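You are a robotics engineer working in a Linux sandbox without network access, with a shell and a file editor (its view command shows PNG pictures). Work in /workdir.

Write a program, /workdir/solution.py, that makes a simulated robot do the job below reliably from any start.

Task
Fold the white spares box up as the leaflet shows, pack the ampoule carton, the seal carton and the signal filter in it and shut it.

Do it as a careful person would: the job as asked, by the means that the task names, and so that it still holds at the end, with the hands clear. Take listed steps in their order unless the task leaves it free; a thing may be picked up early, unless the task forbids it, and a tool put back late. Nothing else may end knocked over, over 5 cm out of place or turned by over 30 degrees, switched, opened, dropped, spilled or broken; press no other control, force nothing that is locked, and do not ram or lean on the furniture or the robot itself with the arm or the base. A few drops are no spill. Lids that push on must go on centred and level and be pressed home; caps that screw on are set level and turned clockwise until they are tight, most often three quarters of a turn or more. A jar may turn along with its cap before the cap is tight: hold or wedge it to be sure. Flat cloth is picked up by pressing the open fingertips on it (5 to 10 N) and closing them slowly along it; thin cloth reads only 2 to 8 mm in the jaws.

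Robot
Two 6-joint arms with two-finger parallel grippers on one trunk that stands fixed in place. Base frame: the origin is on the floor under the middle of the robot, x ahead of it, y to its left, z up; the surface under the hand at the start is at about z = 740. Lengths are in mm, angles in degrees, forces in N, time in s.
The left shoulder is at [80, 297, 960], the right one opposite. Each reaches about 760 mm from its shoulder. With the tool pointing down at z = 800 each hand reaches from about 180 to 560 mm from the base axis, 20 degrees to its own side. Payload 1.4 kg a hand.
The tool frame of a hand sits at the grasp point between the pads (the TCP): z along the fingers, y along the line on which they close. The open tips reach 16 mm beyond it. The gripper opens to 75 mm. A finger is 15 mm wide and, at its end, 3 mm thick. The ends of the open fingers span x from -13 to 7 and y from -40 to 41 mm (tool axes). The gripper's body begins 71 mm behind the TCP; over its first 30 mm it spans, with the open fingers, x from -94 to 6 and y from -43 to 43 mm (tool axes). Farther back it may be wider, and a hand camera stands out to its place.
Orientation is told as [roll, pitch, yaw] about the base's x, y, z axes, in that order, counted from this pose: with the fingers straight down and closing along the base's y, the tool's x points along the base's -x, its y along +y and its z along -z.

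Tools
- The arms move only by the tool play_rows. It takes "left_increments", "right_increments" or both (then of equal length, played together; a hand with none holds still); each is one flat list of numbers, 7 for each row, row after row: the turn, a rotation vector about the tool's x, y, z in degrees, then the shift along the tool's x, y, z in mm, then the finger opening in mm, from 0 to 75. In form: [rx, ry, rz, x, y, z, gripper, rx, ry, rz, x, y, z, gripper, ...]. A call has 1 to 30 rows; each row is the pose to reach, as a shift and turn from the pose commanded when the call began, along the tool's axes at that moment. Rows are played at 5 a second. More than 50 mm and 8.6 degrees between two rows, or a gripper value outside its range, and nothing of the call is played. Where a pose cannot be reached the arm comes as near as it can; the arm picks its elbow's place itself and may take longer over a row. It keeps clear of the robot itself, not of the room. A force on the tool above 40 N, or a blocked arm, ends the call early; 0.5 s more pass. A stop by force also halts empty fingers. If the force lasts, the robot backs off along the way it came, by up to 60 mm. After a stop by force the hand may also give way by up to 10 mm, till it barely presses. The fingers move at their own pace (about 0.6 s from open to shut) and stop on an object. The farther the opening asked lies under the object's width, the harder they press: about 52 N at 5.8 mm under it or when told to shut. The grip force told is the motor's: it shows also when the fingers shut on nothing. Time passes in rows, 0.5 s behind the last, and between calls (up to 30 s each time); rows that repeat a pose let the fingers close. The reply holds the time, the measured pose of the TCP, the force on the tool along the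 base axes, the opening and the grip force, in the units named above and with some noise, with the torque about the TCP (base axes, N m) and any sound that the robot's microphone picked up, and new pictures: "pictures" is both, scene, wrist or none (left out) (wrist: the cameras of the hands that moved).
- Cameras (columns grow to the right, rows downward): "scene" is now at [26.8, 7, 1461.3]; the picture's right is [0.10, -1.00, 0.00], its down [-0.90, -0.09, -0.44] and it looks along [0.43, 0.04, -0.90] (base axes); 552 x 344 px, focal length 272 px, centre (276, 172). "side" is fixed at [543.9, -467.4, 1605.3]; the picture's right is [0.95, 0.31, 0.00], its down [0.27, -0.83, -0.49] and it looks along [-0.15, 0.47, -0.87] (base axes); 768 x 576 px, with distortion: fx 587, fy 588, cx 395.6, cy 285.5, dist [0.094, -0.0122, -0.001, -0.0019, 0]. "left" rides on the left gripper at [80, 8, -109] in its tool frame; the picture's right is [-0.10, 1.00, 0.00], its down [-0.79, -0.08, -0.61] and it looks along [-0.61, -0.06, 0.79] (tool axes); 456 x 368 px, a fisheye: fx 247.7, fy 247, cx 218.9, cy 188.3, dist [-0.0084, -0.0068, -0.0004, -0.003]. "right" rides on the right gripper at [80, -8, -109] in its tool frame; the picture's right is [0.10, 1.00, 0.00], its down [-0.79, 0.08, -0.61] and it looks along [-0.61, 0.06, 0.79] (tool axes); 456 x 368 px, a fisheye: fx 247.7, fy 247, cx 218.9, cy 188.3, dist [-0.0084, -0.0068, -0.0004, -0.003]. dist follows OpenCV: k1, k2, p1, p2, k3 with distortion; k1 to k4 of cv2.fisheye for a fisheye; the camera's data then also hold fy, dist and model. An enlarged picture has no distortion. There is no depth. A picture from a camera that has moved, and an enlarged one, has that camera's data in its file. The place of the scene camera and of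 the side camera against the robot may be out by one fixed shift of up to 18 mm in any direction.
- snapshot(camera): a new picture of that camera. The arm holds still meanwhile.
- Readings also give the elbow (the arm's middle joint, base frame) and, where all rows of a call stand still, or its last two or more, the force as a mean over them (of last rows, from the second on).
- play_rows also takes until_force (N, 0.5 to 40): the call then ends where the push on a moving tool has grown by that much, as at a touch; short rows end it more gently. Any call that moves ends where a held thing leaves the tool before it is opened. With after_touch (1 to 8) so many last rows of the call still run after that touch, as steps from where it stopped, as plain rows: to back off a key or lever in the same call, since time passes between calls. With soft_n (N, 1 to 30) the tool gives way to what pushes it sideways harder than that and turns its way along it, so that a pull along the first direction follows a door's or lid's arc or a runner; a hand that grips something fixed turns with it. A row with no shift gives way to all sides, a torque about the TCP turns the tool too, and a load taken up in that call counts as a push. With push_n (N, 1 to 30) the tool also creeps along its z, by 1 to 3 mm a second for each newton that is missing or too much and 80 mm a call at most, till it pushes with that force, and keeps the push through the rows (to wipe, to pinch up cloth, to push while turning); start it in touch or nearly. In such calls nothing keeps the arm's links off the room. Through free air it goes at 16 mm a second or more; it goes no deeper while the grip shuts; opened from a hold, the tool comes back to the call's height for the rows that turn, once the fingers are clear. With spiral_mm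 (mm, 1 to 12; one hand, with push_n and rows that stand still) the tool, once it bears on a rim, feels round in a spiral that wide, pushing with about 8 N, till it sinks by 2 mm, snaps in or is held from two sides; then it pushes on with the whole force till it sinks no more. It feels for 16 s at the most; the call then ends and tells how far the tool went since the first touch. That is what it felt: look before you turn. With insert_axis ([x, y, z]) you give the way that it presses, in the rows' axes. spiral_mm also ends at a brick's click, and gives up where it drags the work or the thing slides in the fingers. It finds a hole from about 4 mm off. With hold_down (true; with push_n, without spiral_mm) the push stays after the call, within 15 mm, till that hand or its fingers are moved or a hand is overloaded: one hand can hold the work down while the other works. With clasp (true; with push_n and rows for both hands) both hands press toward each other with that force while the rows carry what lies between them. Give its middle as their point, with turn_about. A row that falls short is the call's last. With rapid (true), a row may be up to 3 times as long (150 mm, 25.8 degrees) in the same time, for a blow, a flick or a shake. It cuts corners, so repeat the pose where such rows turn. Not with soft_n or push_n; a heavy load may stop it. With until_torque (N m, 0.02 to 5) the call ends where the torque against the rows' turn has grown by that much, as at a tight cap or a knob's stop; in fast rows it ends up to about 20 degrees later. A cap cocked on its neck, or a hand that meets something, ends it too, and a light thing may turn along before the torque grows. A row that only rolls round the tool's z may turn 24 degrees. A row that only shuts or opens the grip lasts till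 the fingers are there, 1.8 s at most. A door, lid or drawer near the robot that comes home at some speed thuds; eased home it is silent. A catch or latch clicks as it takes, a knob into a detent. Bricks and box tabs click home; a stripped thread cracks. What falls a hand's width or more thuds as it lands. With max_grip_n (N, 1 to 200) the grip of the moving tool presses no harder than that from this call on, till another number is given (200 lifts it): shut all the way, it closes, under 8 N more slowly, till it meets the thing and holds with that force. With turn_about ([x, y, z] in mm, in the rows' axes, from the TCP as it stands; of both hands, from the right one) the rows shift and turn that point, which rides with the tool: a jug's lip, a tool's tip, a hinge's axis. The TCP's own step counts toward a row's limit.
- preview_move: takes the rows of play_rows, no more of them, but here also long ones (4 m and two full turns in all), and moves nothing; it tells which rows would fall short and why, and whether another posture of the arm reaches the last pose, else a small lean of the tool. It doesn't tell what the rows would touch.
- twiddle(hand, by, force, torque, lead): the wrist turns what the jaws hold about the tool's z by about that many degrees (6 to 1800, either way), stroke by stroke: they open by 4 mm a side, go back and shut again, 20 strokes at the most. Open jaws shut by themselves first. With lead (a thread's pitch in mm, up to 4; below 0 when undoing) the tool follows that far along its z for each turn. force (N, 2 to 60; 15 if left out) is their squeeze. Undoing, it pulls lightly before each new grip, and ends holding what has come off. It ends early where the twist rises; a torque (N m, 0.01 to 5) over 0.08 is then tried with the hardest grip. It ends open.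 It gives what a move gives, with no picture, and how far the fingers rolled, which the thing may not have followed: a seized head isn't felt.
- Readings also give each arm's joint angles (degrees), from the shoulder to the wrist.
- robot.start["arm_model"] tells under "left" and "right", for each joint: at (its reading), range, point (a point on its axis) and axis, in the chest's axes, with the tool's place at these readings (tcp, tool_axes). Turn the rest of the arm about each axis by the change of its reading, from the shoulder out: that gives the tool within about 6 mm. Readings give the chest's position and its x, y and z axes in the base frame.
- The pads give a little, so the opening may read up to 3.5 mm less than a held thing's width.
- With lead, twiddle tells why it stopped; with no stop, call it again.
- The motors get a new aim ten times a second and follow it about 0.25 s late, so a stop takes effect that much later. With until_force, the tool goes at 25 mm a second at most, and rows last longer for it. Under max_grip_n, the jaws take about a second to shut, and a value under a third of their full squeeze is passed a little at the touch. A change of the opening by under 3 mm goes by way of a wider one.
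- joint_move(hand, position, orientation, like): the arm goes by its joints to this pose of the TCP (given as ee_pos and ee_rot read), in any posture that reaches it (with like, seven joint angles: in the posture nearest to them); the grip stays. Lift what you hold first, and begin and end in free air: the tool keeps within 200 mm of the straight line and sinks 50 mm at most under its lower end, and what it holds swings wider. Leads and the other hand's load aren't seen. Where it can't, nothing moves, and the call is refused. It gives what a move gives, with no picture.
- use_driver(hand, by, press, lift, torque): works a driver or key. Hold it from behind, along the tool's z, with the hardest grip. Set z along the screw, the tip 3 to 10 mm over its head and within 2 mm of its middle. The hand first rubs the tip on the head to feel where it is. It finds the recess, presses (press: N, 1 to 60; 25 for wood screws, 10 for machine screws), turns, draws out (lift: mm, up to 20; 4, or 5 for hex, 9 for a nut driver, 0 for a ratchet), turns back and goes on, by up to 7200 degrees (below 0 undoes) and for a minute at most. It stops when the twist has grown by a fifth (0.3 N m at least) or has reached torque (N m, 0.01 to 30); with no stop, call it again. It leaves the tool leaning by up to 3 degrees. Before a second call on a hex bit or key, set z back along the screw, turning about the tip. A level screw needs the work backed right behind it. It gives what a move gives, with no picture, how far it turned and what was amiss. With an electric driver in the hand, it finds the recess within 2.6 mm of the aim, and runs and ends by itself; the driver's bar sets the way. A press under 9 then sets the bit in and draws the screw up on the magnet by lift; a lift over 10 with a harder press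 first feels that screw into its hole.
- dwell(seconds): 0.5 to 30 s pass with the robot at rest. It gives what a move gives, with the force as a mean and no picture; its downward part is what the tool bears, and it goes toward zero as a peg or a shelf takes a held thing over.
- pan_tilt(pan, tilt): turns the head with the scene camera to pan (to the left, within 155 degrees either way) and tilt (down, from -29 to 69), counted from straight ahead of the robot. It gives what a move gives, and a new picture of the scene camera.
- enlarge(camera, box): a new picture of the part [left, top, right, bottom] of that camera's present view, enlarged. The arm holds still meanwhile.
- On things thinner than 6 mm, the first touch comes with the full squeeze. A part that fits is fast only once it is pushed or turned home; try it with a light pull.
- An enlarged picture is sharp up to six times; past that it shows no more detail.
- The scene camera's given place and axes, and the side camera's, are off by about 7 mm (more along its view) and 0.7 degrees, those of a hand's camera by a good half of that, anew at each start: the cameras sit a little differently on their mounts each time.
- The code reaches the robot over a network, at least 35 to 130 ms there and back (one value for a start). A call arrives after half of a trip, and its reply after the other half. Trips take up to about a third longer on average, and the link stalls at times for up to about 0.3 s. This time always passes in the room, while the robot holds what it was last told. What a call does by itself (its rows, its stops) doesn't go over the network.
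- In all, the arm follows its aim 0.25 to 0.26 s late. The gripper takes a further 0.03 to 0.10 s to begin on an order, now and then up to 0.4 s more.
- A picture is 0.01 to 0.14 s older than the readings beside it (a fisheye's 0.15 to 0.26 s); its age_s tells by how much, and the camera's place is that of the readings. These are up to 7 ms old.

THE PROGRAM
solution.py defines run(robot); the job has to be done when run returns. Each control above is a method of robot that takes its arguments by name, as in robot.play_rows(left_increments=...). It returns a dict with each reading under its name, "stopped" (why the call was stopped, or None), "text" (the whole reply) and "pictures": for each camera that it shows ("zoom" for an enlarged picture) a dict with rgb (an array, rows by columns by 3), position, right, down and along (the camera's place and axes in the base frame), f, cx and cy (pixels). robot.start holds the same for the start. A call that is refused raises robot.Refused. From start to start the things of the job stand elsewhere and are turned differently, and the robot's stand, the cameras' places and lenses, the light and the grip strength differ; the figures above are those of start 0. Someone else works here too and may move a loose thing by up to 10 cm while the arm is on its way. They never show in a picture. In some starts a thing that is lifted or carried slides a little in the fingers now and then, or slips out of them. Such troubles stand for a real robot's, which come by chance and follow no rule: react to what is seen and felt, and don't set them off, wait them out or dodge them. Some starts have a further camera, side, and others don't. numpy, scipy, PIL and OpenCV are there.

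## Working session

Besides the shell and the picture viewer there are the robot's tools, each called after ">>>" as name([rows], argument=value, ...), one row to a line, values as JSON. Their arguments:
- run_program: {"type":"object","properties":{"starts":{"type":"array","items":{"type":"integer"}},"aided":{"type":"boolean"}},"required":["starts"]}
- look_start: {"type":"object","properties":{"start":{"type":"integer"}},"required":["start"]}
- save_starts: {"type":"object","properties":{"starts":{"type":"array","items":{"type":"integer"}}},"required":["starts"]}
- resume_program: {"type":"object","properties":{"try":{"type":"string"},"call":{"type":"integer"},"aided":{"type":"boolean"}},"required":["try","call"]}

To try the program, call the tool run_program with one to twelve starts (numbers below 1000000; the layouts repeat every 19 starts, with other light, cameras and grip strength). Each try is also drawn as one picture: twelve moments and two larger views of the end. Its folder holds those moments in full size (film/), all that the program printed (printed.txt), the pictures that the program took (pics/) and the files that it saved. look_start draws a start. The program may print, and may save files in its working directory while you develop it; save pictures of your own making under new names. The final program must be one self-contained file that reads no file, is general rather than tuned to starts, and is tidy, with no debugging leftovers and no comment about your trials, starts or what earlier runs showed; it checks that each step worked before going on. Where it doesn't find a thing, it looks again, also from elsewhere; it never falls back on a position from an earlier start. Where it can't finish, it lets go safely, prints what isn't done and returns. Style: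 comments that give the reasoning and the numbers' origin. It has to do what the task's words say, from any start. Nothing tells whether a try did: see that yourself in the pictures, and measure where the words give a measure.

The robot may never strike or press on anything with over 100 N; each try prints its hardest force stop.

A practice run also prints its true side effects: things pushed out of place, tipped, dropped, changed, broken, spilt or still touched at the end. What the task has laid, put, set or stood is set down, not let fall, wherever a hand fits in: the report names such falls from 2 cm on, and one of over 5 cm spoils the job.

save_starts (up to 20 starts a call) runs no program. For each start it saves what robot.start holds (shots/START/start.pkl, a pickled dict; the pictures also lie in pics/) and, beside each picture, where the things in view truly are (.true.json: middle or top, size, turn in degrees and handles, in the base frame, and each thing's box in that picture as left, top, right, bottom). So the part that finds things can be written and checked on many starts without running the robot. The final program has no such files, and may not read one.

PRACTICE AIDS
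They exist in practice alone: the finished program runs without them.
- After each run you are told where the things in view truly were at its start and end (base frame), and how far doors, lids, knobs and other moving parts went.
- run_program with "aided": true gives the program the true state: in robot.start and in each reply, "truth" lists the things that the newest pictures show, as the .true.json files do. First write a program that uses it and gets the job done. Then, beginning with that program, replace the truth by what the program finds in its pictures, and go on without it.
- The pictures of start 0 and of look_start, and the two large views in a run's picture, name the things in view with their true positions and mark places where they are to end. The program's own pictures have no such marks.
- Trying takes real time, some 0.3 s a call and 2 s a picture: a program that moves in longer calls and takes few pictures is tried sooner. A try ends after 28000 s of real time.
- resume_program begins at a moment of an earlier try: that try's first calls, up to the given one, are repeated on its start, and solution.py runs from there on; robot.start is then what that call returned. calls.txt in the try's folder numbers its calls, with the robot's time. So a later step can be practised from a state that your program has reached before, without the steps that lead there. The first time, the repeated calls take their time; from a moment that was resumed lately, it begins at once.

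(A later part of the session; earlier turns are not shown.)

```bash
cd /workdir; cat src/arm.py
```

```text
# ---------------------------------------------------------------- the arms
JOINTS = [0, 1, 3, 4, 5, 6]                         # the third of the seven readings is no joint
STIFFNESS = np.array([80.0, 80, 80, 12, 10, 10])    # N m/rad, from pressing on the table: command against reading
FLEX = np.array([0.03, 0.03, 0.05, 0.45, 0.5, 0.45])  # degrees per N m that a joint bends without its motor reading it
TIP = np.array([0.0, 0.0, 16.0])                    # the fingers' end, in the tool frame
# What is unknown of an arm, and by how much: joint zeros, further flex under its own weight, shift and turn of its
# foot, shift and turn of its camera.
UNKNOWN = np.array([1, 1.5, 1, 4, 4, 4] + [0.01, 0.05, 0.1, 0.3, 0.4, 0.01] + [25, 25, 10, 0.5, 1.2, 1] + [4] * 3 + [0.5] * 3)
WORK = np.array([370.0, 0.0, TABLE])                # the foot's turn is counted about the middle of the work


@dataclass
class Pose:
    """Where a hand truly is to be, and the force that it is to exert there at the tool point `at`."""
    p: np.ndarray
    R: np.ndarray
    gap: float
    push: np.ndarray = field(default_factory=lambda: np.zeros(3))
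    at: np.ndarray = field(default_factory=lambda: TIP)

    def but(self, **changes):
        return replace(self, **changes)

    def raised(self, height):
        return replace(self, p=self.p + height * UP, push=np.zeros(3))

    def toward(self, other, t):
        """Part of the way to another pose. The fingers go at once: they take small steps badly."""
        return Pose(self.p + t * (other.p - self.p), rv(t * to_rv(other.R @ self.R.T)) @ self.R, other.gap,
                    self.push + t * (other.push - self.push), self.at + t * (other.at - self.at))


def touching(point, R, gap, at=TIP, push=(0, 0, 0)):
    """The pose that has the tool point `at` on this point."""
    at = np.array(at, float)
    return Pose(point - R @ at, R, gap, np.array(push, float), at)


def finger_points(gap, side):
    """Corners of one finger in the tool frame: 3 mm thick at its end, widening toward the gripper's body."""
    return np.array([(x, side * (gap / 2 + y), z) for x, y, z in [
        (6, 0, 16), (6, 3.5, 16), (-7, 0, 16), (-7, 3.5, 16), (6, 0, -70), (6, 24, -70), (-94, 0, -60), (-94, 22, -70)]])


def block(xs, ys, zs):
    return np.array([(x, y, z) for x in xs for y in ys for z in zs], float)


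BODY = block((6, -94), (-63, 63), (-71, -160))      # as wide as the robot's own guard takes it to be
LENS = block((65, 95), (-23, 23), (-94, -124))
PLATFORM = block((-200, 165), (-400, 400), (840,))      # the top of the robot's platform, from where its guard stops a hand


class Arm:
    """One arm: its kinematics, its errors as the hand camera shows them, its readings and its aim."""

    def __init__(self, name, start):
        model, chest = start['arm_model'][name], np.array(start['chest position'])
        self.name, self.side = name, 1 if name == 'left' else -1
        self.q0, self.limits = np.array(model['at'])[JOINTS], np.array(model['range'])[JOINTS]
        self.points = np.array(model['point'])[JOINTS] + chest
        self.axes = np.array([unit(model['axis'][j]) for j in JOINTS])
        self.p0, self.R0 = model['tcp'] + chest, Rot.from_matrix(np.array(model['tool_axes']).T).as_matrix()
        self.skew = [np.cross(np.eye(3), axis) for axis in self.axes]
        # The arm lies in an upright plane; there its links are complex numbers (outward + i upward), the hand pointing down.
        centre = self.points[5] + self.axes[5] * ((self.points[4] - self.points[5]) @ self.axes[5])
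        plane = np.cross(self.axes[1], UP) + 1j * UP
        self.wrist, self.shoulder = (centre - self.p0) @ self.R0, (self.points[1] - self.points[0]) @ plane
        self.links = np.diff(np.r_[self.points[1:4], [centre]] @ plane) * [1, 1, -1j / np.exp(1j * np.angle(self.R0[:, 2] @ plane))]
        self.sense = np.sign([self.axes[0] @ UP, 1, 1, 1, self.axes[4] @ plane.real, self.axes[5] @ self.R0[:, 2]])
        self.zero = np.zeros(6)
        self.zero = self.q0 - self.solve(self.p0, self.R0)[0]
        self.error = np.zeros(len(UNKNOWN))
        self.read(start)
        self.sent = self.told                       # the commanded pose, in the robot's own reckoning
        self.goal, self.trim, self.in_step = Pose(self.p, self.R, 75), np.zeros(3), False
        view = View(start['pictures'][name])
        self.mount = (view.p - self.told[0]) @ self.told[1], self.told[1].T @ view.R

    def chain(self, q):
        """The tool's place and axes, and each joint's point and axis, at these joint angles."""
        R, t, points, axes = np.eye(3), np.zeros(3), [], []
        for K, axis, point, d in zip(self.skew, self.axes, self.points, np.radians(q - self.q0)):
            points.append(R @ point + t)
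            axes.append(R @ axis)
            Q = np.eye(3) + np.sin(d) * K + (1 - np.cos(d)) * K @ K
            t, R = t + R @ (point - Q @ point), R @ Q
        return R @ self.p0 + t, R @ self.R0, np.array(points), np.array(axes)

    def solve(self, p, R):
        """Joint angles for a pose, and by how much (mm) the wrist is within the reach of upper arm and forearm."""
        upper, fore, last = self.links
        wrist = p + R @ self.wrist - self.points[0]
        bearing = np.arctan2(wrist[1], wrist[0])
        out, across = np.array([np.cos(bearing), np.sin(bearing), 0]), np.array([-np.sin(bearing), np.cos(bearing), 0])
        pitch = np.arctan2(-R[:, 2] @ out, -R[2, 2])
        span = wrist @ out + 1j * wrist[2] - self.shoulder - last * np.exp(-1j * pitch)
        inner = np.arccos(np.clip((abs(span) ** 2 - abs(upper) ** 2 - abs(fore) ** 2) / (2 * abs(upper * fore)), -1, 1))
        elbow = inner + np.angle(fore / upper)
        shoulder = np.angle((upper + fore * np.exp(-1j * elbow)) / span)
        hinge = np.sin(pitch) * UP - np.cos(pitch) * out
        q = [bearing, shoulder, elbow, pitch - shoulder - elbow, np.arcsin(R[:, 2] @ across), np.arctan2(-hinge @ R[:, 1], hinge @ R[:, 0])]
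        return self.sense * np.degrees(q) + self.zero, abs(upper) + abs(fore) - abs(span)

    def torques(self, q, force, at):
        """What a force on the tool point `at` does to the joints, and what the arm's own weight does (N m)."""
        p, R, points, axes = self.chain(q)
        masses = [(1, (points[1] + points[2]) / 2, 15), (2, (points[2] + points[3]) / 2, 12), (3, points[4], 6),
                  (5, p + R @ [-30, 0, -100], 9)]   # last joint that bears it, place, weight in N: rough guesses do
        weight = sum(-cross(axes, place - points)[:, 2] * newtons * (np.arange(6) <= last) for last, place, newtons in masses)
        return cross(axes, p + R @ at - points) @ force / 1000, weight / 1000

    def truly(self, q, load, weight, error):
        """The tool's true pose at these readings."""
        p, R, _, _ = self.chain(q + error[:6] + error[6:12] * weight + FLEX * (weight + load))
        turn = rv(error[15:18])
        return WORK + turn @ (p - WORK) + error[12:15], turn @ R

    def camera(self, p, R, error):
        return p + R @ (self.mount[0] + error[18:21]), R @ rv(error[21:24]) @ self.mount[1]

    def joints(self, pose):
        """The joint command that brings about a pose and its push, and the reach that is left."""
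        turn = rv(self.error[15:18])
        p = WORK + turn.T @ (pose.p - WORK - self.error[12:15])
        q, spare = self.solve(p, turn.T @ pose.R)
        load, weight = self.torques(q, -pose.push, pose.at)
        return q - self.error[:6] - self.error[6:12] * weight - FLEX * (weight + load) - np.degrees(load / STIFFNESS), spare

    def read(self, reply):
        key = self.name + '_'
        self.told = np.array(reply[key + 'ee_pos']), Rot.from_euler('xyz', reply[key + 'ee_rot'], degrees=True).as_matrix() @ DOWN
        self.q = self.solve(*self.told)[0]
        self.force, self.gap, self.grip = np.array(reply[key + 'contact_force']), reply[key + 'finger_gap'], reply[key + 'grasp_force']
        self.load, self.weight = self.torques(self.q, self.force, np.zeros(3))
        self.load += self.chain(self.q)[3] @ reply[key + 'ft_torque']
        self.p, self.R = self.truly(self.q, self.load, self.weight, self.error)

    def point(self, at):
        return self.p + np.asarray(at, float) @ self.R.T

    def calibrate(self, sightings):
        """Fit the arm's errors to where its camera truly was: (joints, weight, place, axes, information) each."""
        # The model is good to about half a millimetre and 0.15 degrees, however good a picture is.
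        floor = np.diag([0.5] * 3 + [0.15] * 3) ** 2
        scales = [np.linalg.cholesky(np.linalg.inv(np.linalg.inv(s[4] + 1e-3 * np.eye(6)) / 4 + floor)).T for s in sightings]

        def misses(error):
            out = [error / UNKNOWN]
            for (q, weight, p, R, _), scale in zip(sightings, scales):
                p1, R1 = self.camera(*self.truly(q, 0, weight, error), error)
                out.append(scale @ np.r_[p - p1, to_rv(R @ R1.T)])
            return np.concatenate(out)

        result = least_squares(misses, self.error, loss='soft_l1', f_scale=2, x_scale=UNKNOWN, ftol=1e-3)
        self.error = result.x
        self.p, self.R = self.truly(self.q, self.load, self.weight, self.error)
        self.goal = Pose(self.p, self.R, self.goal.gap)
        return np.sqrt(np.mean(result.fun[len(UNKNOWN):].reshape(-1, 6) ** 2, 1))

    def park(self):
        """Beside the table's near corner, out of the scene camera's view of it."""
        return Pose(np.array([250.0, 520 * self.side, 930]), DOWN, self.goal.gap)


class Rig:
    """The robot, moved by true poses."""

    def __init__(self, robot):
        self.robot = robot
        self.arms = [Arm(name, robot.start) for name in ('left', 'right')]

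    def call(self, control, **arguments):
        reply = getattr(self.robot, control)(**arguments)
        if 'clock' in reply:
            for arm in self.arms:
                arm.read(reply)
        return reply

    def other(self, arm):
        return self.arms[arm is self.arms[0]]

    def play(self, paths, **options):
        """Play a row for each pose, of one arm or of both together. Tells whether the rows ran to their end."""
        count = max(map(len, paths.values()))
        commands = {}
        for arm, path in paths.items():
            commands[arm] = [Pose(*arm.sent, arm.goal.gap)]
            for pose in path + path[-1:] * (count - len(path)):
                q = np.clip(arm.joints(pose.but(p=pose.p + arm.trim))[0], *arm.limits.T)
                commands[arm].append(Pose(*arm.chain(q)[:2], pose.gap))
            arm.goal = path[-1]
        rows = {arm: [] for arm in paths}
        for i in range(count):      # a row may be 50 mm and 8.6 degrees long
            pairs = {arm: path[i:i + 2] for arm, path in commands.items()}
            parts = 1 + int(max(max(np.linalg.norm(b.p - a.p) / 49, np.linalg.norm(to_rv(b.R @ a.R.T)) / 8.5) for a, b in pairs.values()))
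            for arm, (a, b) in pairs.items():
                rows[arm] += [a.toward(b, (k + 1) / parts) for k in range(parts)]
        for first in range(0, max(map(len, rows.values())), 30):
            arguments = {}
            for arm in paths:
                p, R = arm.sent
                part = rows[arm][first:first + 30]
                arguments[arm.name + '_increments'] = [float(x) for row in part for x in (*to_rv(R.T @ row.R), *(row.p - p) @ R, row.gap)]
                arm.sent = part[-1].p, part[-1].R
            reply = self.call('play_rows', **arguments, **options)
            if reply['stopped'] or 'out of reach' in reply['text']:
                for arm in paths:
                    arm.sent, arm.goal, arm.in_step = arm.told, Pose(arm.p, arm.R, arm.goal.gap), False
                return False
        return True

    @staticmethod
    def line(start, *poses, speed=120, spin=40):
        """Rows, five a second, that go through these poses at this speed (mm/s) and spin (degrees/s)."""
        rows = []
        for a, b in zip((start,) + poses, poses):
            count = int(max(np.linalg.norm(b.p - a.p) / speed, np.linalg.norm(to_rv(b.R @ a.R.T)) / spin) * 5 - 1e-6) + 1
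            rows += [a.toward(b, (k + 1) / count) for k in range(count)]
        return rows

    def go(self, arm, *poses, speed=120, spin=40, **options):
        return self.play({arm: self.line(arm.goal, *poses, speed=speed, spin=spin)}, **options)

    def must(self, arm, *poses, **options):
        if not self.go(arm, *poses, **options):
            raise Trouble('the %s hand was stopped on its way' % arm.name)

    def settle(self, arm):
        """Friction leaves the hand a millimetre or three short; aim that much farther from now on."""
        arm.trim = arm.trim + np.clip(arm.goal.p - arm.p, -4, 4)

    def travel(self, arm, pose, height=TABLE + 130):
        """Up to a clear height, across, and down to a pose in free air."""
        arm.trim = np.zeros(3)
        start, end = arm.goal.raised(max(0, height - arm.goal.p[2])), pose.raised(max(0, height - pose.p[2]))
        rows = self.line(arm.goal, start, speed=200)
        if not arm.in_step:     # after a stop the commanded pose is unknown, and only a joint move sets it anew
            self.play({arm: rows})
            arm.sent, rows = arm.told, []
            with suppress(self.robot.Refused):
                self.call('joint_move', hand=arm.name, position=arm.told[0].tolist(), like=np.insert(arm.q, 2, 0).tolist(),
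                          orientation=Rot.from_matrix(arm.told[1] @ DOWN).as_euler('xyz', degrees=True).tolist())
                arm.in_step = True
        # The hand turns as its joints would, so that the wrist never has to pass its stop.
        (q0, _), (q1, _) = arm.joints(start), arm.joints(end)
        ways = [start.toward(end, t).but(R=arm.truly(q0 + t * (q1 - q0), 0, 0, arm.error)[1]) for t in (0.25, 0.5, 0.75)]
        rows += self.line(start, *ways, end, speed=230, spin=42) + self.line(end, pose, speed=200)
        if not self.play({arm: rows}, max_grip_n=200):
            raise Trouble('the %s hand was stopped on its way' % arm.name)

    def cover(self, view, arm, margin):
        """Mark what an arm hides in a view."""
        for side in (-1, 1):
            view.hide(arm.point(finger_points(arm.gap, side)), margin)
        view.hide(arm.point(block((6, -30, -94), (-46, 46), (-71, -100))), margin)
        if np.linalg.norm(view.p - arm.point(arm.mount[0])) > 30:
            view.hide(arm.point(np.r_[LENS, block((0, -75), (-30, 30), (-100, -200))]), margin)
            points = arm.chain(arm.q)[2]
            for a, b in zip(points[1:4], points[2:5]):
                view.hide(np.r_[a + block(*[(-50, 50)] * 3), b + block(*[(-50, 50)] * 3)], margin)

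    def hand_view(self, arm, doubt, margin=5):
        """A picture of a hand's camera, placed by the calibrated arm."""
        view = View(self.call('snapshot', camera=arm.name)['pictures'][arm.name], doubt)
        view.p, view.R = arm.camera(arm.p, arm.R, arm.error)
        return self.covered(view, margin)

    def covered(self, view, margin):
        if view.fisheye is None:
            view.hide(PLATFORM, 4)
        for arm in self.arms:
            self.cover(view, arm, margin)
        return view

    def rest(self):
        self.call('dwell', seconds=0.5)     # a fisheye's picture is up to a quarter of a second old
```

```bash
cd /workdir; cat src/find.py src/job.py src/fold.py src/dev.py
```

```text
# ---------------------------------------------------------------- finding things in the scene picture
GRID = 3.0       # mm per cell of the table's map
MAP = np.dstack(np.meshgrid(np.arange(60, 800, GRID), np.arange(-680, 680, GRID), [TABLE], indexing='ij')).reshape(-1, 454, 3)


def colours(view, points):
    """At these points: the brightness, and how blue the colour is against red (both as logarithms)."""
    rgb = np.log(sample(cv2.GaussianBlur(view.rgb.astype(np.float32), (0, 0), 0.7), view.project(points)) + 6)
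    return rgb.mean(-1), rgb[..., 2] - rgb[..., 0]


def blank_guesses(view):
    """Places of the flat blank, best first: white within its outline and not white just outside."""
    bright, blue = colours(view, MAP + CARD * UP)
    shown = view.shows(view.project(MAP.reshape(-1, 3))).reshape(bright.shape)
    middle = shown & (abs(MAP[..., 1]) < 450) & (MAP[..., 0] > 230) & (MAP[..., 0] < 520)   # table and blank, little else
    white = bright + blue
    dull, full = np.percentile(white[middle], [30, 85])
    white = np.where(shown, np.clip((white - dull) / (full - dull), 0, 1) - 0.5, 0).astype(np.float32)
    white = cv2.copyMakeBorder(white, *[100] * 4, cv2.BORDER_CONSTANT, value=0)
    guesses = []
    for yaw in range(0, 360, 3):
        shape = np.zeros((201, 201), np.uint8)
        for _, _, _, outline in PANELS.values():
            cells = (np.array(outline) - [0, 70]) @ rv([0, 0, yaw])[:2, :2].T / GRID + 100
            cv2.fillPoly(shape, [np.round(cells[:, ::-1]).astype(np.int32)], 1)
        rim = cv2.dilate(shape, np.ones((11, 11), np.uint8)) - shape
        score = cv2.matchTemplate(white, (shape / shape.sum() - rim / rim.sum()).astype(np.float32), cv2.TM_CCORR)
        i, j = np.unravel_index(score.argmax(), score.shape)
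        guesses.append((score[i, j], Box(*(MAP[i, j] - rv([0, 0, yaw]) @ [0, 70, 0])[:2], yaw)))
    peaks = [g for k, g in enumerate(guesses) if g[0] >= max(guesses[k - 1][0], guesses[(k + 1) % len(guesses)][0])]
    return [box for _, box in sorted(peaks, key=lambda g: -g[0])[:4]]


def find_blank(view):
    """The flat blank in a scene picture, or None. The camera's pose is corrected by it."""
    p, R = view.p, view.R
    for box in blank_guesses(view):
        view.p, view.R = p, R
        fit([view], box, place=(30, 5), reaches=(6, 5, 4, 3, 2, 2))
        shown, due = support(view, box, reach=0.5)
        if due > 200 and shown > 0.8 * due:
            return box
    view.p, view.R = p, R
    return None


# ---------------------------------------------------------------- seeing where things are
# Wrist roll (toward the other arm), lean to the side, lean ahead, height: wide turns make each joint's zero show.
SURVEY_POSES = [(0, 0, 0, 170), (-35, -22, 12, 110), (-70, 15, -15, 90), (-105, -20, 0, 130), (-135, 18, 15, 80),
                (-90, 25, 18, 60), (-60, -28, -12, 60), (-20, 26, -10, 110), (20, -25, 0, 70), (55, 20, 14, 90),
                (70, -15, -15, 120), (10, 0, 18, 50)]


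class Sight:
    """What the robot knows of the box and what is around it, and how it looks."""

    def __init__(self, robot):
        self.rig = Rig(robot)
        self.box = None

    def scene_view(self, point=None, width=0):
        """A picture of the scene camera, or one enlarged to this width (mm) around a point."""
        if point is None:
            view = View(self.rig.call('snapshot', camera='scene')['pictures']['scene'], (2, 0.15))
        else:
            middle, half = self.scene.project(point), np.array([0.5, 0.33]) * width * self.scene.f / np.linalg.norm(point - self.scene.p)
            size = self.scene.rgb.shape[1::-1]
            corners = np.r_[middle - half, middle + half].clip(0, size * 2).astype(int).tolist()
            view = View(self.rig.call('enlarge', camera='scene', box=corners)['pictures']['zoom'], (2, 0.15))
        view.p, view.R = view.p + self.scene_error[0], self.scene_error[1] @ view.R
        return self.rig.covered(view, 3)

    def survey(self):
        for arm in self.rig.arms:
            self.rig.travel(arm, arm.park())
        self.rig.call('pan_tilt', pan=0, tilt=62)
        self.scene_error = np.zeros(3), np.eye(3)
        self.scene = view = self.scene_view()
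        p, R, view.doubt = view.p, view.R, (12, 0.7)
        self.box = find_blank(view)
        self.scene_error = view.p - p, view.R @ R.T

    def room(self, arm, pose):
        """By how much (mm) a pose is within the arm's reach and clear of the platform and the leaflet."""
        q, spare = arm.joints(pose)
        slack = np.minimum(q - arm.limits[:, 0], arm.limits[:, 1] - q).min()
        p, R = arm.chain(q)[:2]
        points = p + np.r_[BODY, LENS] @ R.T
        platform = np.maximum(points[:, 0] - PLATFORM[-1, 0], points[:, 2] - PLATFORM[-1, 2]).min()
        return min(spare - 10, 3 * slack, platform)     # a degree of a joint is worth about 3 mm at the hand

    def watch(self, arm):
        """Stand a hand aside, with its camera looking at the box."""
        toward = np.array([0.25, -arm.side, -0.6])
        pose = Pose(np.array([300, self.box(0, 60, 0)[1] + arm.side * 300, TABLE + 170]), tool_axes(toward, UP), 75)
        self.rig.travel(arm, pose)

    def calibrate(self, arm):
        """Learn an arm's errors from pictures of the flat blank."""
        sightings = []
        outline = self.box.o + EDGE_POINT[EDGE_BEYOND < 0][::3] @ self.box.R.T
        for k, (roll, aside, ahead, height) in enumerate(SURVEY_POSES):
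            R = rv([arm.side * aside, ahead, 0]) @ rv([0, 0, arm.side * roll]) @ DOWN
            choices = [Pose(np.array([x, arm.side * y, TABLE + height]), R, 0) for x in (270, 310, 350, 390) for y in range(-120, 301, 60)]

            def in_view(pose):
                p, axes = arm.camera(pose.p, pose.R, arm.error)
                d = (outline - p) @ axes
                return np.sum((abs(d[:, 0]) < 0.9 * d[:, 2]) & (abs(d[:, 1] + 0.15 * d[:, 2]) < 0.6 * d[:, 2]))

            pose = next((pose for pose in sorted(choices, key=in_view, reverse=True) if self.room(arm, pose) > 15), None)
            if pose is None:
                continue
            self.rig.travel(arm, pose, height=TABLE + 60)
            self.rig.rest()
            view = self.rig.hand_view(arm, (25, 4), margin=10)
            aim(view, self.box, 6 if len(sightings) > 3 else 13)
            information, _ = fit([view], self.box, reaches=(20, 14, 10, 6, 4, 3, 2, 2))
            shown, due = support(view, self.box, reach=0.5)
            if due > 80 and shown > 0.85 * due:
                sightings.append((arm.q, arm.weight, view.p, view.R, information))
                misses = arm.calibrate(sightings)
        log('misses', misses, '\n', arm.error)  # DEV
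        self.rig.travel(arm, arm.park())

    def look(self, arm, loose={}, moved=(14, 4)):
        """Bring the box's place and creases up to date. `loose` tells the range of creases whose angle is not known."""
        rig = self.rig
        rig.rest()
        # What error the working arm has left is put on the box, so that it cancels when this hand reaches for it.
        views = [rig.hand_view(arm, (0.3, 0.1)), rig.hand_view(rig.other(arm), (3, 0.5)), self.scene_view(self.box(0, 50, 30), 620)]
        box = shift(views, self.box, loose, *moved)
        for name, (low, high) in loose.items():
            angles = np.arange(low, high + 1, 2.0)
            scores = [sum(np.dot(support(view, box.copy(**{name: angle}), name, 2.5), [1, -0.5]) for view in views) for angle in angles]
            box.angle[name] = angles[np.argmax(scores)]
        folds = {name: 2 for name in NAMES[1:] if abs(box.angle[name]) > 3} | dict.fromkeys(loose, 6)
        _, error = fit(views, box, place=(4, 1.5), tilt=(0.8, 0.2), folds=folds, reaches=(7, 5, 3, 2, 2))
        self.box = box
        seen(self, views, error)  # DEV
        return error


# ---------------------------------------------------------------- folding a panel that lies on the table
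def panel_length(name):
    _, at, way, outline = PANELS[name]
    return max(np.dot(np.subtract(corner, at), way) for corner in outline)


class Astride:
    """Poses of a hand that stands astride a crease: one fingertip on the parent panel, the other beyond the panel."""

    def __init__(self, box, name, along, turned):
        _, at, way, _ = PANELS[name]
        self.inward = -box.R @ [*way, 0]
        self.normal = box.R[:, 2]
        self.axis = np.cross(self.normal, self.inward)
        self.crease = box(*at, 0) + along * self.axis
        self.upright = tool_axes(-self.normal, turned * self.axis)
        self.inner = np.sign(self.upright[:, 1] @ self.inward)

    def pose(self, place, height, lean, gap, press=0, shove=0, share=0, outer=False, twist=0):
        """The inner fingertip's back (or the outer one's pad) at this distance inside the crease and this height.

        The hand leans inward, presses down and shoves inward; `share` of that goes through the outer fingertip.
        """
        at = [0, self.inner * (-gap / 2 if outer else gap / 2 + 3), 16]
        R = rv(twist * self.normal) @ rv(lean * self.axis) @ self.upright
        pose = touching(self.crease + place * self.inward + height * self.normal, R, gap, at, shove * self.inward - press * UP)
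        return pose.but(at=np.array([0, self.inner * (gap / 2 + 1.5) * (1 - 2 * share), 16]))

    def measured(self, arm, outer=False):
        d = arm.point([0, self.inner * (-arm.gap / 2 if outer else arm.gap / 2 + 3), 16]) - self.crease
        return d @ self.inward, d @ self.normal, np.degrees(np.arcsin(-arm.R[:, 2] @ self.inward))


def squeeze_gap(length, place, lean, angle):
    """The gap at which the outer finger holds a panel at this angle, the inner fingertip's back standing at `place`."""
    inner = place * cos(lean) - 3 * sin(lean) - 3
    if angle - lean < 90:       # the pad bears on the panel's edge
        return inner + length * cos(angle - lean) + 1.5 * sin(lean) + 1.5 * sin(angle - lean)
    return ((place - 3 * cos(lean)) * sin(angle) + 3 * sin(lean) * cos(angle) + 1.5 * cos(angle) + 1.5) / sin(angle - lean)


class Folder(Sight):
    def land(self, arm, astride, place, lean, press, share=0):
        """Set the open hand down, the inner fingertip at this place. Tells where it got to."""
        rig = self.rig
        rig.must(arm, astride.pose(place, 14, lean, 75), astride.pose(place, 9, lean, 75), speed=60)
        rig.settle(arm)
        rig.must(arm, astride.pose(place, CARD, lean, 75), astride.pose(place, CARD, lean, 75, 6, 0, share),
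                 astride.pose(place, CARD, lean, 75, press, 0, share), speed=40)
        arm.trim = np.zeros(3)
        state(self, 'land %.1f' % place, arm, astride, self.name)  # DEV
        return astride.measured(arm)[0]

    def pinch(self, arm, astride, name, squeeze):
        """Land astride a low panel and close on its edge, by steps so that the jaws do not strike it."""
        length, now = panel_length(name), self.box.angle[name]
        # At -2.3 degrees the outer fingertip is on the table while the inner one is on the card.
        lean, share = (-2.5, 0.4) if now < 5 else (-1, 0)
        place = self.land(arm, astride, (66 if now < 3 else 70.5) - length * cos(now), lean, 25, share)
        for gap in squeeze_gap(length, place, lean, now) + 0.2 - 3.2 * np.arange(1, 5):
            self.rig.play({arm: [astride.pose(place, CARD, lean + k, gap, 25, 3, 0.8 * share) for k in (0.1, 0, 0.1)]}, max_grip_n=squeeze)
            state(self, ' shut %.1f' % gap, arm, astride, name)  # DEV
            if arm.grip > 5:
                return place, lean
        raise Trouble('the jaws found no edge')

    def prise(self, arm, astride, name):
        """Raise a panel that lies flat or nearly so: pinch its edge against the parent panel and lean the hand over.

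        The edge meets the pad too squarely to slide on it, so friction lifts it, and the fingers only keep hold of it.
        """
        length, now = panel_length(name), self.box.angle[name]
        place, first = self.pinch(arm, astride, name, 15)
        depth = length * sin(now - first) - place * sin(first)
        leans = np.linspace(first, 29, 23)
        gaps = np.array([squeeze_gap(length, place, lean, lean + np.degrees(np.arcsin((depth + place * sin(lean)) / length))) for lean in leans])
        # The jaws keep ahead of the edge, the less so the more the press itself, acting askew, closes them.
        gaps = np.minimum.accumulate(np.minimum(arm.gap + gaps - gaps[0] - np.interp(leans, [0, 12, 30], [2.8, 2.2, 1.0]), arm.goal.gap))
        if not self.rig.play({arm: [astride.pose(place, CARD, lean, gap, 25 - lean / 12, 5) for lean, gap in zip(leans[1:], gaps[1:])]}):
            raise Trouble('the pinch was stopped')
        state(self, ' roll %.1f' % arm.goal.gap, arm, astride, name)  # DEV

    def coax(self, arm, astride, name):
        """Raise a panel that stands a little: pinch it and twist the hand to and fro about the inner fingertip.

        While the pad slides along the edge, friction no longer keeps the edge from climbing it.
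        """
        length, now = panel_length(name), self.box.angle[name]
        place, lean = self.pinch(arm, astride, name, 12)
        upright = arm.gap - length * (cos(now) - cos(85))
        for _ in range(8):
            gap = max(upright - 3, arm.gap - (7 if arm.grip > 5 else 10))
            rows = [astride.pose(place, CARD, lean, arm.gap, 25, 3, twist=13 * t).but(gap=gap) for t in (0.5, 1, 0.5, 0, -0.5, -1, -0.5, 0)]
            if not self.rig.play({arm: rows}):
                raise Trouble('the pinch was stopped')
            state(self, ' twist %.1f' % gap, arm, astride, name)  # DEV
            if arm.gap < upright:
                break

    def let_go(self, arm, astride):
        """Open by steps with the inner fingertip still down, so that the spring of the card cannot throw the blank."""
        place, _, lean = astride.measured(arm)
        opening = [astride.pose(place, CARD, lean, min(75, arm.gap + more), press) for more, press in ((8, 16), (20, 14), (35, 12), (75, 8))]
        self.rig.play({arm: opening + self.rig.line(opening[-1], astride.pose(place, CARD, 8, 75, 8), astride.pose(place, 12, 4, 75))},
                      max_grip_n=200)

    def fold_on(self, arm, astride, name, angle):
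        """Fold a panel that is already raised farther, to this angle if it goes."""
        rig, length, now = self.rig, panel_length(name), self.box.angle[name]
        place = self.land(arm, astride, min(length + 8, 74 - length * cos(now) - 1.5 * sin(now)), 1, 22)
        poses = [arm.goal]
        for fold in np.arange(now, angle + 0.5):
            # From 120 degrees on the outer fingertip rides on the panel, at three quarters of its length.
            ridden = np.degrees(np.arctan2(0.75 * length * sin(fold), place - 3 + 0.75 * length * cos(fold)))
            lean = min(np.clip((fold - 80) * 0.65, 2, 33), ridden)
            gap = max(0, squeeze_gap(length, place, lean, fold) - 1.5)
            pose = astride.pose(place, CARD, lean, gap, 24 - lean / 5, np.interp(fold, [now, now + 30, 140], [2, 5, 3]),
                                np.interp(fold, [70, 130, 170], [0, 0.35, 0.85]))
            if gap < poses[-1].gap - 3.2:
                poses.append(pose)
        rows = rig.line(*poses, pose.but(gap=poses[-1].gap), spin=30)
        if not rig.play({arm: rows + rows[-1:] * 3}, max_grip_n=30):
            raise Trouble('the fold was stopped')
        state(self, ' fold %.0f gap %.1f' % (angle, arm.goal.gap), arm, astride, name)  # DEV

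    def withdraw(self, arm):
        """After a stop: open, draw back along the fingers, stand the hand upright and lift it."""
        arm.trim = np.zeros(3)
        self.rig.go(arm, Pose(arm.p - 8 * arm.R[:, 2], arm.R, 75), Pose(arm.p + 25 * UP, tool_axes(-UP, arm.R[:, 0]), 75), max_grip_n=200)
        self.rig.travel(arm, arm.goal.raised(50), height=0)

    def crease(self, arm, name, along, turned, rest):
        """Fold a flat panel over so far that it springs back to rest at this angle."""
        over, above, stalled = 15 + rest / 0.6, False, False
        self.name = name  # DEV
        for _ in range(10):
            if self.box.angle[name] > rest - 3:
                break
            if not above:
                self.rig.travel(arm, Astride(self.box, name, along, turned).pose(15, 55, 0, 75))
                self.look(arm)
            now, above, astride = self.box.angle[name], True, Astride(self.box, name, along, turned)
            try:
                if now < 13 or stalled:
                    self.prise(arm, astride, name)
                elif now < 36:
                    self.coax(arm, astride, name)
                else:
                    self.fold_on(arm, astride, name, over)
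                self.let_go(arm, astride)
            except Trouble:
                self.withdraw(arm)
                above = False
            self.look(arm, {name: (max(0, now - 6), 110)})
            stalled = not stalled and 13 <= now < 25 and self.box.angle[name] < now + 3
            if now >= 60:
                over = min(175, over + (rest - self.box.angle[name]) / 0.6)
        self.rig.go(arm, arm.goal.raised(70))


# ---------------------------------------------------------------- DEV
import pickle, base64
np.set_printoptions(precision=1, suppress=True, linewidth=220)
def log(*a):
    with open('log.txt', 'a') as f: print(*a, file=f)
LONG = {'side-':'left side','side+':'right side','front ear-':'left front ear','front ear+':'right front ear','back ear-':'left back ear','back ear+':'right back ear','front':'front wall','top':'wall top','inner':'inner wall','back':'back wall','lid':'lid','wing-':'left lid wing','wing+':'right lid wing','flap':'lid flap'}
SHORT = {k: k.replace('front ear','fe').replace('back ear','be').replace('side','s').replace('wing','w').replace('front','fw').replace('inner','iw').replace('back','bw').replace('flap','fl') for k in LONG}
class Count:
    last = {}; clock = 0; truth = {}; pics = 0
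    def __init__(s, robot, n=0): s._r = robot; s.n = n
    def __getattr__(s, k):
        f = getattr(s._r, k)
        if k in ('start', 'Refused'): return f
        def call(**kw):
            s.n += 1; r = f(**kw); Count.clock = r.get('clock', Count.clock)
            Count.truth = {t['name'].replace('white spares box ', ''): t for t in r.get('truth') or []} or Count.truth
            for l in r['text'].split('\n'):
                if l and not l.startswith(('clock', 'left_', 'right_', 'chest', 'head', 'stops so far', 'left joints', 'right joints', 'taken', 'waited')) and 'of its own' not in l: log('    >', k, l[:200])
            return r
        return call
def T(names=None):
    t = Count.truth; b = t.get('white spares box')
    return ' '.join('%s=%.0f' % (SHORT[k], t[v]['now']) for k, v in LONG.items() if v in t and (k in names if names else abs(t[v]['now']) >= 1)) + (' | %d %d %d y%d t%d' % (*b['centre'], b['yaw'], b['tilt']) if b else '')
def state(job, tag, arm, astride, name):
    log(name, tag, 't%.0f' % Count.clock, np.array(astride.measured(arm)), 'N %.0f Fe %.0f' % (arm.force[2], arm.force @ astride.inward), 'g', arm.gap, arm.grip, 'lag %.0f' % np.linalg.norm(arm.sent[0] - arm.told[0]), T([name]).split(' y')[0][:-4])
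def hand(job, tag, arm, at=TIP):
    log(tag, arm.name[0], 't%.0f' % Count.clock, job.box.local(arm.point(at)), 'F', arm.force @ job.box.R, 'g', arm.gap, arm.grip, T())
def draw(view, box, S=2):
    im = view.rgb[..., ::-1].copy(); im[view.hidden > 0] = im[view.hidden > 0] // 2 + np.uint8([40, 0, 0])
    im = cv2.resize(im, None, fx=S, fy=S, interpolation=cv2.INTER_CUBIC)
    _, _, px, n, _ = visible_edges(view, box)
    if len(px):
        ok = steps(view, px, n, 1)[1].max(1) > STEP
        for p, o in zip(px, ok): cv2.circle(im, tuple(np.round(((p + .5) * S - .5) * 16).astype(int).tolist()), 16, (0, 200, 0) if o else (0, 0, 255), -1, cv2.LINE_AA, 4)
    return im
def seen(job, views, error):
    b = job.box; Count.pics += 1
    ims = [draw(v, b) for v in views]; ims = [cv2.resize(i, (i.shape[1] * 600 // i.shape[0], 600), interpolation=cv2.INTER_AREA) for i in ims]
    cv2.imwrite('fit%03d.jpg' % Count.pics, np.hstack(ims))
    with open('views.pkl', 'ab') as f: pickle.dump((Count.pics, [{k: x for k, x in v.__dict__.items() if k != 'level'} for v in views], b.__dict__, Count.truth), f)
    log('  look%d' % Count.pics, *['%d/%d' % support(v, b, reach=1) for v in views], b.o - [0, 0, TABLE], 'y%.1f' % b.yaw, ' '.join('%s=%.0f' % (SHORT[k], a) + ('?' if error[k] > 2 else '') for k, a in b.angle.items() if abs(a) >= 1), '  TRUE', T())
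def zoom(job, P, w=110, cam='scene'):
    c = job.rig.robot.snapshot(camera=cam)['pictures'][cam]; v = View(c); (u, r), w = v.project(np.array(P, float)), 2 * w * c['f'] / np.linalg.norm(P - v.p)
    job.rig.robot.enlarge(camera=cam, box=[int(u - w), int(r - w * .62), int(u + w), int(r + w * .62)]); job.rig.call('dwell', seconds=.5)
def plain(o):
    if isinstance(o, (list, tuple)): return type(o)(plain(x) for x in o)
    if isinstance(o, dict): return {k: plain(x) for k, x in o.items()}
    if type(o).__name__ in globals() and isinstance(globals()[type(o).__name__], type) and hasattr(o, '__dict__'):
        return {'__c': type(o).__name__, **{k: plain(x) for k, x in o.__dict__.items() if k != 'robot' and not isinstance(x, Count)}}
    return o
def unplain(o):
    if isinstance(o, (list, tuple)): return type(o)(unplain(x) for x in o)
    if isinstance(o, dict):
        d = {k: unplain(x) for k, x in o.items() if k != '__c'}
        if '__c' not in o: return d
        x = object.__new__(globals()[o['__c']]); x.__dict__.update(d); return x
    return o
def mark(job, name):
    with open('mark_%s.pkl' % name, 'wb') as f: pickle.dump(dict(n=job.rig.robot.n, t=Count.clock, job=plain(job)), f)
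    log('MARK', name, job.rig.robot.n, Count.clock)
def staged(robot, cls, stages):
    robot = Count(robot); skip = None
    if RESUME:
        skip, d = RESUME[0], pickle.loads(base64.b64decode(RESUME[1]))
        robot.n = d['n']; job = unplain(d['job']); job.__class__ = cls; job.rig.robot = robot
        if abs(robot.start['clock'] - d.get('t', robot.start['clock'])) > 1.5:
            for a in job.rig.arms: a.read(robot.start); a.sent, a.in_step, a.goal = a.told, False, Pose(a.p, a.R, a.gap)
    else: job = cls(robot)
    for f in stages:
        if skip and f.__name__ != skip: continue
        if not skip: mark(job, f.__name__)
        skip = None
        f(job)
    mark(job, 'end')
```

```bash
cd /workdir; cat exp.py t_a.py lib.py mont.py; ls runs/045_start16 runs/045_start16/*; ./lg
```

```text
def carry(J,a,u,v,yaw0,x,y,yaw):
    F=J.box; G=Box(x,y,yaw,F.angle); R=rv([0,0,yaw0])@DOWN; rig=J.rig
    rig.travel(a,Pose(F(u,v,85),F.R@R,45)); rig.go(a,Pose(F(u,v,38),F.R@R,45),Pose(F(u,v,38),F.R@R,0))
    rig.go(a,Pose(G(u,v,40),G.R@R,0),Pose(G(u,v,38),G.R@R,0),speed=80); rig.go(a,a.goal.but(gap=45)); rig.go(a,a.goal.raised(70)); J.box=G; J.look(a)
def s_cal(J):
    J.survey(); log(J.box.o,J.box.yaw,T())
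    for a in J.rig.arms: J.calibrate(a)
    J.watch(J.rig.arms[0])
def s_near(J): J.crease(J.rig.arms[1],'side-',-35,-1,82)
def s_far(J):
    R=J.rig.arms[1]
    carry(J,R,-101.5,0,90,350,-80,0)
    J.crease(R,'side+',50,1,82)
def press(J,a,u,v,R,gap,N=20):
    P=touching(J.box(u,v,CARD),R,gap); J.rig.travel(a,P.raised(15)); J.rig.must(a,P,P.but(push=-N*UP),speed=60)
def release(J,a):
    J.rig.must(a,a.goal.raised(3),a.goal.raised(100))
def ear(J,a,name,yaw0):
    su,sv=(1 if name[-1]=='+' else -1),(1 if name[0]=='b' else -1); rig=J.rig; side='side'+name[-1]
    def pose(phi,h,g,upright=True):
        B=J.box.copy(**{name:phi}); 
        if upright: B.angle[side]=88
        p=B.point(name,su*141,sv*111); p[2]=TABLE+h
        P=Pose(p,B.R@rv(UP*(yaw0+su*sv*phi))@DOWN,g)
        mid=a.joints(Pose(p,B.R@rv(UP*(yaw0+su*sv*75))@DOWN,g))[0][5]; q=a.joints(P)[0][5]; q=mid+(q-mid+180)%360-180
        miss=q-np.clip(q,a.limits[5,0]+4,a.limits[5,1]-4)
        return P.but(R=rv(-miss*a.sense[5]*P.R[:,2])@P.R,gap=max(g,(10+abs(miss)) if abs(miss)>4 else 0))
    rig.travel(a,pose(0,110,55)); J.look(a,{name:(-24,20)})
    p0=J.box.angle[name]
    log(name,'room',[(round(J.room(a,pose(p,44,0))),round(pose(p,44,0).gap)) for p in (p0,20,50,100,150)])
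    rig.must(a,pose(p0,70,55,False),pose(p0,44,55,False))
    rig.play({a:[pose(p,44,0) for p in np.linspace(p0,155,23)]+[pose(155,44,0)]*5}); hand(J,name,a)
    rig.play({a:[pose(p,44,0) for p in np.arange(150,79,-7.5)]+[pose(82,44,30)]*2+[pose(82,70,30),pose(82,100,30),pose(82,130,30)]})
    J.look(a,{name:(-24,110)})
def s_ears(J):
    L,R=J.rig.arms
    carry(J,R,101.5,0,90,372,-70,0); J.rig.travel(R,R.park()); B=J.box
    press(J,L,0,170,B.R@rv([0,0,-90])@DOWN,75,15)
    ear(J,R,'front ear-',-90); ear(J,R,'front ear+',90)
    J.rig.travel(R,R.park()); release(J,L); J.rig.travel(L,L.park()); B=J.box
    press(J,R,0,-160,B.R@rv([10,0,0])@rv([0,0,90])@DOWN,75,15)
    ear(J,L,'back ear-',90); ear(J,L,'back ear+',-90)
    release(J,R); J.rig.travel(R,R.park())
def s_front(J):
    L,R=J.rig.arms; rig=J.rig; B=J.box; U=-20
    def pose(v,h,lean,g,F=(0,0,0)): return touching(J.box(U,v,h),J.box.R@rv([-lean,0,0])@DOWN,g,[0,g/2+1.5,16],J.box.R@F)
    grip=Pose(B(-103,-20,36),B.R@rv([0,0,-90])@DOWN,40)
    rig.travel(R,pose(-215,10,-35,0)); rig.travel(L,grip.raised(50)); rig.must(L,grip,grip.but(gap=0)); rig.must(L,grip.but(gap=0).raised(40))
    hand(J,'lifted',L); zoom(J,B(0,-70,40),160)
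    rig.must(R,pose(-160,8,-35,0)); hand(J,'wedge',R)
    rig.must(L,grip.but(gap=0).raised(3),grip.raised(3),grip.raised(70)); hand(J,'down',L)
    press(J,L,U,30,B.R@rv([-30,0,0])@DOWN,0); J.look(R,{'front':(0,20)})
def s_roll(J):
    L,R=J.rig.arms; rig=J.rig; B=J.box; U=-20
    def pose(v,h,lean,g,F=(0,0,0)): return touching(J.box(U,v,h),J.box.R@rv([-lean,0,0])@DOWN,g,[0,g/2+1.5,16],J.box.R@F)
    def step(tag,*poses,z=0):
        ok=rig.go(R,*poses,speed=60); hand(J,tag,R,[0,R.gap/2+1.5,16])
        if z or not ok: zoom(J,B(0,-70,40),130)
        if not ok: raise Trouble(tag)
    arc=lambda t,g,r=80,F=3: pose(-81.5-r*cos(t),r*sin(t),-35,g,F*np.array([0,sin(t),cos(t)]))
    step('under',arc(14,0,F=0),arc(30,0),arc(45,0),arc(60,0,F=3),arc(75,75,80,3),pose(-81,85,-35,75,(0,4,0)),pose(-62,76,-32,75,(0,3,-3)),pose(-48,60,-28,60,(0,1,-5)),
         pose(-44,44,-24,45,(0,0,-6)),pose(-48,28,-8,38,(0,0,-5)),pose(-53,14,10,32,(0,0,-3)))
    def P(lean,w,g,N=2): return touching(J.box(U,-83+w/2,30),J.box.R@rv([-lean,0,0])@DOWN,g,[0,0,-2],(0,0,-N))
    def do(tag,*poses,**k): rig.go(R,*poses,spin=15,**k); hand(J,tag,R,[0,R.gap/2+1.5,16])
    do('shut',P(10,20,0),P(10,20,0),max_grip_n=25)
    do('lift',P(2,14,0)); do('lift',P(-4,10,0),P(-4,10,0))
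    do('full',P(0,10,0),P(0,10,0),max_grip_n=200)
    for k in range(2):
        if R.gap>9.6: do('chew',P(0,10,R.gap+4),P(5,10,R.gap+4),P(5,10,0),P(5,10,0),P(5,10,0),P(-2,10,0),P(-2,10,0))
    for l in (5,10,15,20): do('sink %d'%l,P(l,10,0,12))
    do('open',P(0,10,22),P(0,10,22),P(0,10,22))
    def Q(h,g,N=0): return Pose(J.box(U,-76,h+16),J.box.R@DOWN,g,-N*UP)
    do('up',Q(62,22),Q(62,0))
    for N in (5,15,28): rig.go(R,Q(52,0,N),speed=40); hand(J,'press',R)
    rig.go(R,Q(80,0)); hand(J,'off',R)
def run(robot): staged(robot,Folder,[s_cal,s_near,s_far,s_ears,s_front,s_roll])
def s_w1(J):
    L,R=J.rig.arms; release(J,L); J.watch(R)
    J.box.angle.update(front=89.5,top=82,inner=98); J.box.angle.update({k:89 for k in ('side-','side+','front ear-','front ear+')})
    J.crease(L,'wing-',15,1,90)
def s_w2(J): J.crease(J.rig.arms[0],'wing+',-15,-1,90)
def s_fl(J): J.crease(J.rig.arms[0],'flap',0,-1,60)
def s_back(J):
    L,R=J.rig.arms; rig=J.rig
    press(J,R,0,10,J.box.R@rv([25,0,0])@DOWN,0); B=J.box; f=B.angle['flap']
    def pose(b,l,g,pull=0,ff=f):
        C=B.copy(back=b,lid=l,flap=ff); p=C.point('flap',0,282.7+30); d=unit(C.point('lid',0,282.7)-B(0,81.5,0))
        return Pose(p,B.R@rv([b+l+ff-90,0,0])@DOWN,g,pull*d,np.zeros(3))
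    P=pose(0,0,30); rig.travel(L,P.but(p=P.p-45*P.R[:,2])); rig.must(L,P,P.but(gap=0)); hand(J,'grip',L)
    log([round(J.room(L,pose(b,0,0,0,ff))) for b,ff in ((0,f),(45,f),(90,f-20),(100,f-20))])
    for b in (30,60,80,92):
        rig.must(L,*[pose(x,0,0,7,f-x/5) for x in (b-15,b)],spin=30); hand(J,'swing %d'%b,L)
    rig.must(L,pose(92,15,0,7,f-20)); hand(J,'more',L); zoom(J,B(0,80,80),200)
    rig.call('dwell',seconds=15)
    rig.must(L,pose(75,10,0,3,f-10),pose(55,10,0,0)); P=L.goal; rig.must(L,P.but(gap=40),P.but(gap=40,p=P.p-50*P.R[:,2])); hand(J,'off',L)
    release(J,R); J.watch(L); J.look(R,{'back':(30,80),'lid':(0,40)})
def run(robot): staged(robot,Folder,[s_w1,s_w2,s_fl,s_back])
import cv2,pickle,sys,glob,time
import os; os.chdir('/workdir')
for f in ['kin','box','see','arm','find']+os.environ.get('SRC','').split(): exec(compile(open(f'src/{f}.py').read(),f,'exec'))
np.set_printoptions(precision=2,suppress=True,linewidth=200)
def draw(view,box,S=2):
    im=view.rgb[...,::-1].copy(); im[view.hidden>0]=im[view.hidden>0]//2+np.uint8([40,0,0])
    im=cv2.resize(im,None,fx=S,fy=S,interpolation=cv2.INTER_CUBIC)
    _,_,px,n,_=visible_edges(view,box)
    if len(px):
        ok=steps(view,px,n,1)[1].max(1)>STEP
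        for p,o in zip(px,ok): cv2.circle(im,tuple(np.round(((p+.5)*S-.5)*16).astype(int).tolist()),16,(0,200,0) if o else (0,0,255),-1,cv2.LINE_AA,4)
    return im
def sheet(ims,cols,name='pics/a.png'):
    h=max(i.shape[0] for i in ims); w=max(i.shape[1] for i in ims)
    ims=[np.pad(i,((0,h-i.shape[0]),(0,w-i.shape[1]),(0,0))) for i in ims]
    while len(ims)%cols: ims.append(ims[0]*0)
    cv2.imwrite(name,np.vstack([np.hstack(ims[i:i+cols]) for i in range(0,len(ims),cols)]))
import sys,glob,cv2,numpy as np
# usage: mont.py pattern cols [scale] [from] [to]  (of the newest run)
d=sorted(glob.glob('runs/*'),key=lambda s:(int(s.split('/')[1].split('_')[0]),s))[-1]
pat=sys.argv[1]
fs=sorted(glob.glob(pat if pat.startswith('runs') else d+'/'+pat)); cols=int(sys.argv[2]); sc=float(sys.argv[3]) if len(sys.argv)>3 else 1
if len(sys.argv)>4: fs=eval('fs['+sys.argv[4]+']') if ':' in sys.argv[4] else [fs[int(i)] for i in sys.argv[4].split(',')]
ims=[]
for f in fs:
    im=cv2.imread(f); h=int(344*sc); im=cv2.resize(im,(int(im.shape[1]*h/im.shape[0]),h),interpolation=cv2.INTER_AREA if sc<1 else cv2.INTER_CUBIC)
    cv2.putText(im,f.split('/')[-1][:-4],(3,14),0,0.5,(0,0,255),1); ims.append(im)
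w=max(i.shape[1] for i in ims); ims=[np.pad(i,((0,0),(0,w-i.shape[1]),(0,0))) for i in ims]
while len(ims)%cols: ims.append(ims[0]*0)
cv2.imwrite('pics/a.png',np.vstack([np.hstack(ims[i:i+cols]) for i in range(0,len(ims),cols)]))
runs/045_start16/calls.txt
runs/045_start16/film.png
runs/045_start16/log.txt
runs/045_start16/printed.txt
runs/045_start16/solution.py

runs/045_start16:
calls.txt
film
film.png
log.txt
printed.txt
solution.py

runs/045_start16/film:
00_452s.png
01_452s.png
02_452s.png
03_477s.png
04_477s.png
05_477s.png
06_477s.png
07_477s.png
08_477s.png
09_485s.png
10_485s.png
11_485s.png
    > play_rows stopped in row 15 (left hand): the arm was blocked (arm near the robot's body); the commanded pose is now the measured one
```

```bash
cd /workdir; cat runs/045_start16/printed.txt | tail -20; tail -12 runs/045_start16/calls.txt | cut -c1-400
```

```text
Traceback (most recent call last):
  File "solution.py", line 1148, in run
    def run(robot): staged(robot,Folder,[s_w1,s_w2,s_fl,s_back])
                    ~~~~~~^^^^^^^^^^^^^^^^^^^^^^^^^^^^^^^^^^^^^^
  File "solution.py", line 1050, in staged
    f(job)
    ~^^^^^
  File "solution.py", line 1131, in s_w1
    J.crease(L,'wing-',15,1,90)
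    ~~~~~~~~^^^^^^^^^^^^^^^^^^^
  File "solution.py", line 957, in crease
    self.rig.travel(arm, Astride(self.box, name, along, turned).pose(15, 55, 0, 75))
    ~~~~~~~~~~~~~~~^^^^^^^^^^^^^^^^^^^^^^^^^^^^^^^^^^^^^^^^^^^^^^^^^^^^^^^^^^^^^^^^^
  File "solution.py", line 644, in travel
    raise Trouble('the %s hand was stopped on its way' % arm.name)
<run_path>.Trouble: the left hand was stopped on its way
303 464.7 s play_rows
304 465.7 s play_rows
305 466.7 s play_rows
306 469.1 s play_rows
307 471.1 s play_rows
308 472.1 s play_rows
309 472.9 s play_rows
310 473.7 s play_rows
311 474.7 s play_rows
312 476.9 s play_rows
313 481.1 s play_rows
314 484.7 s play_rows
```

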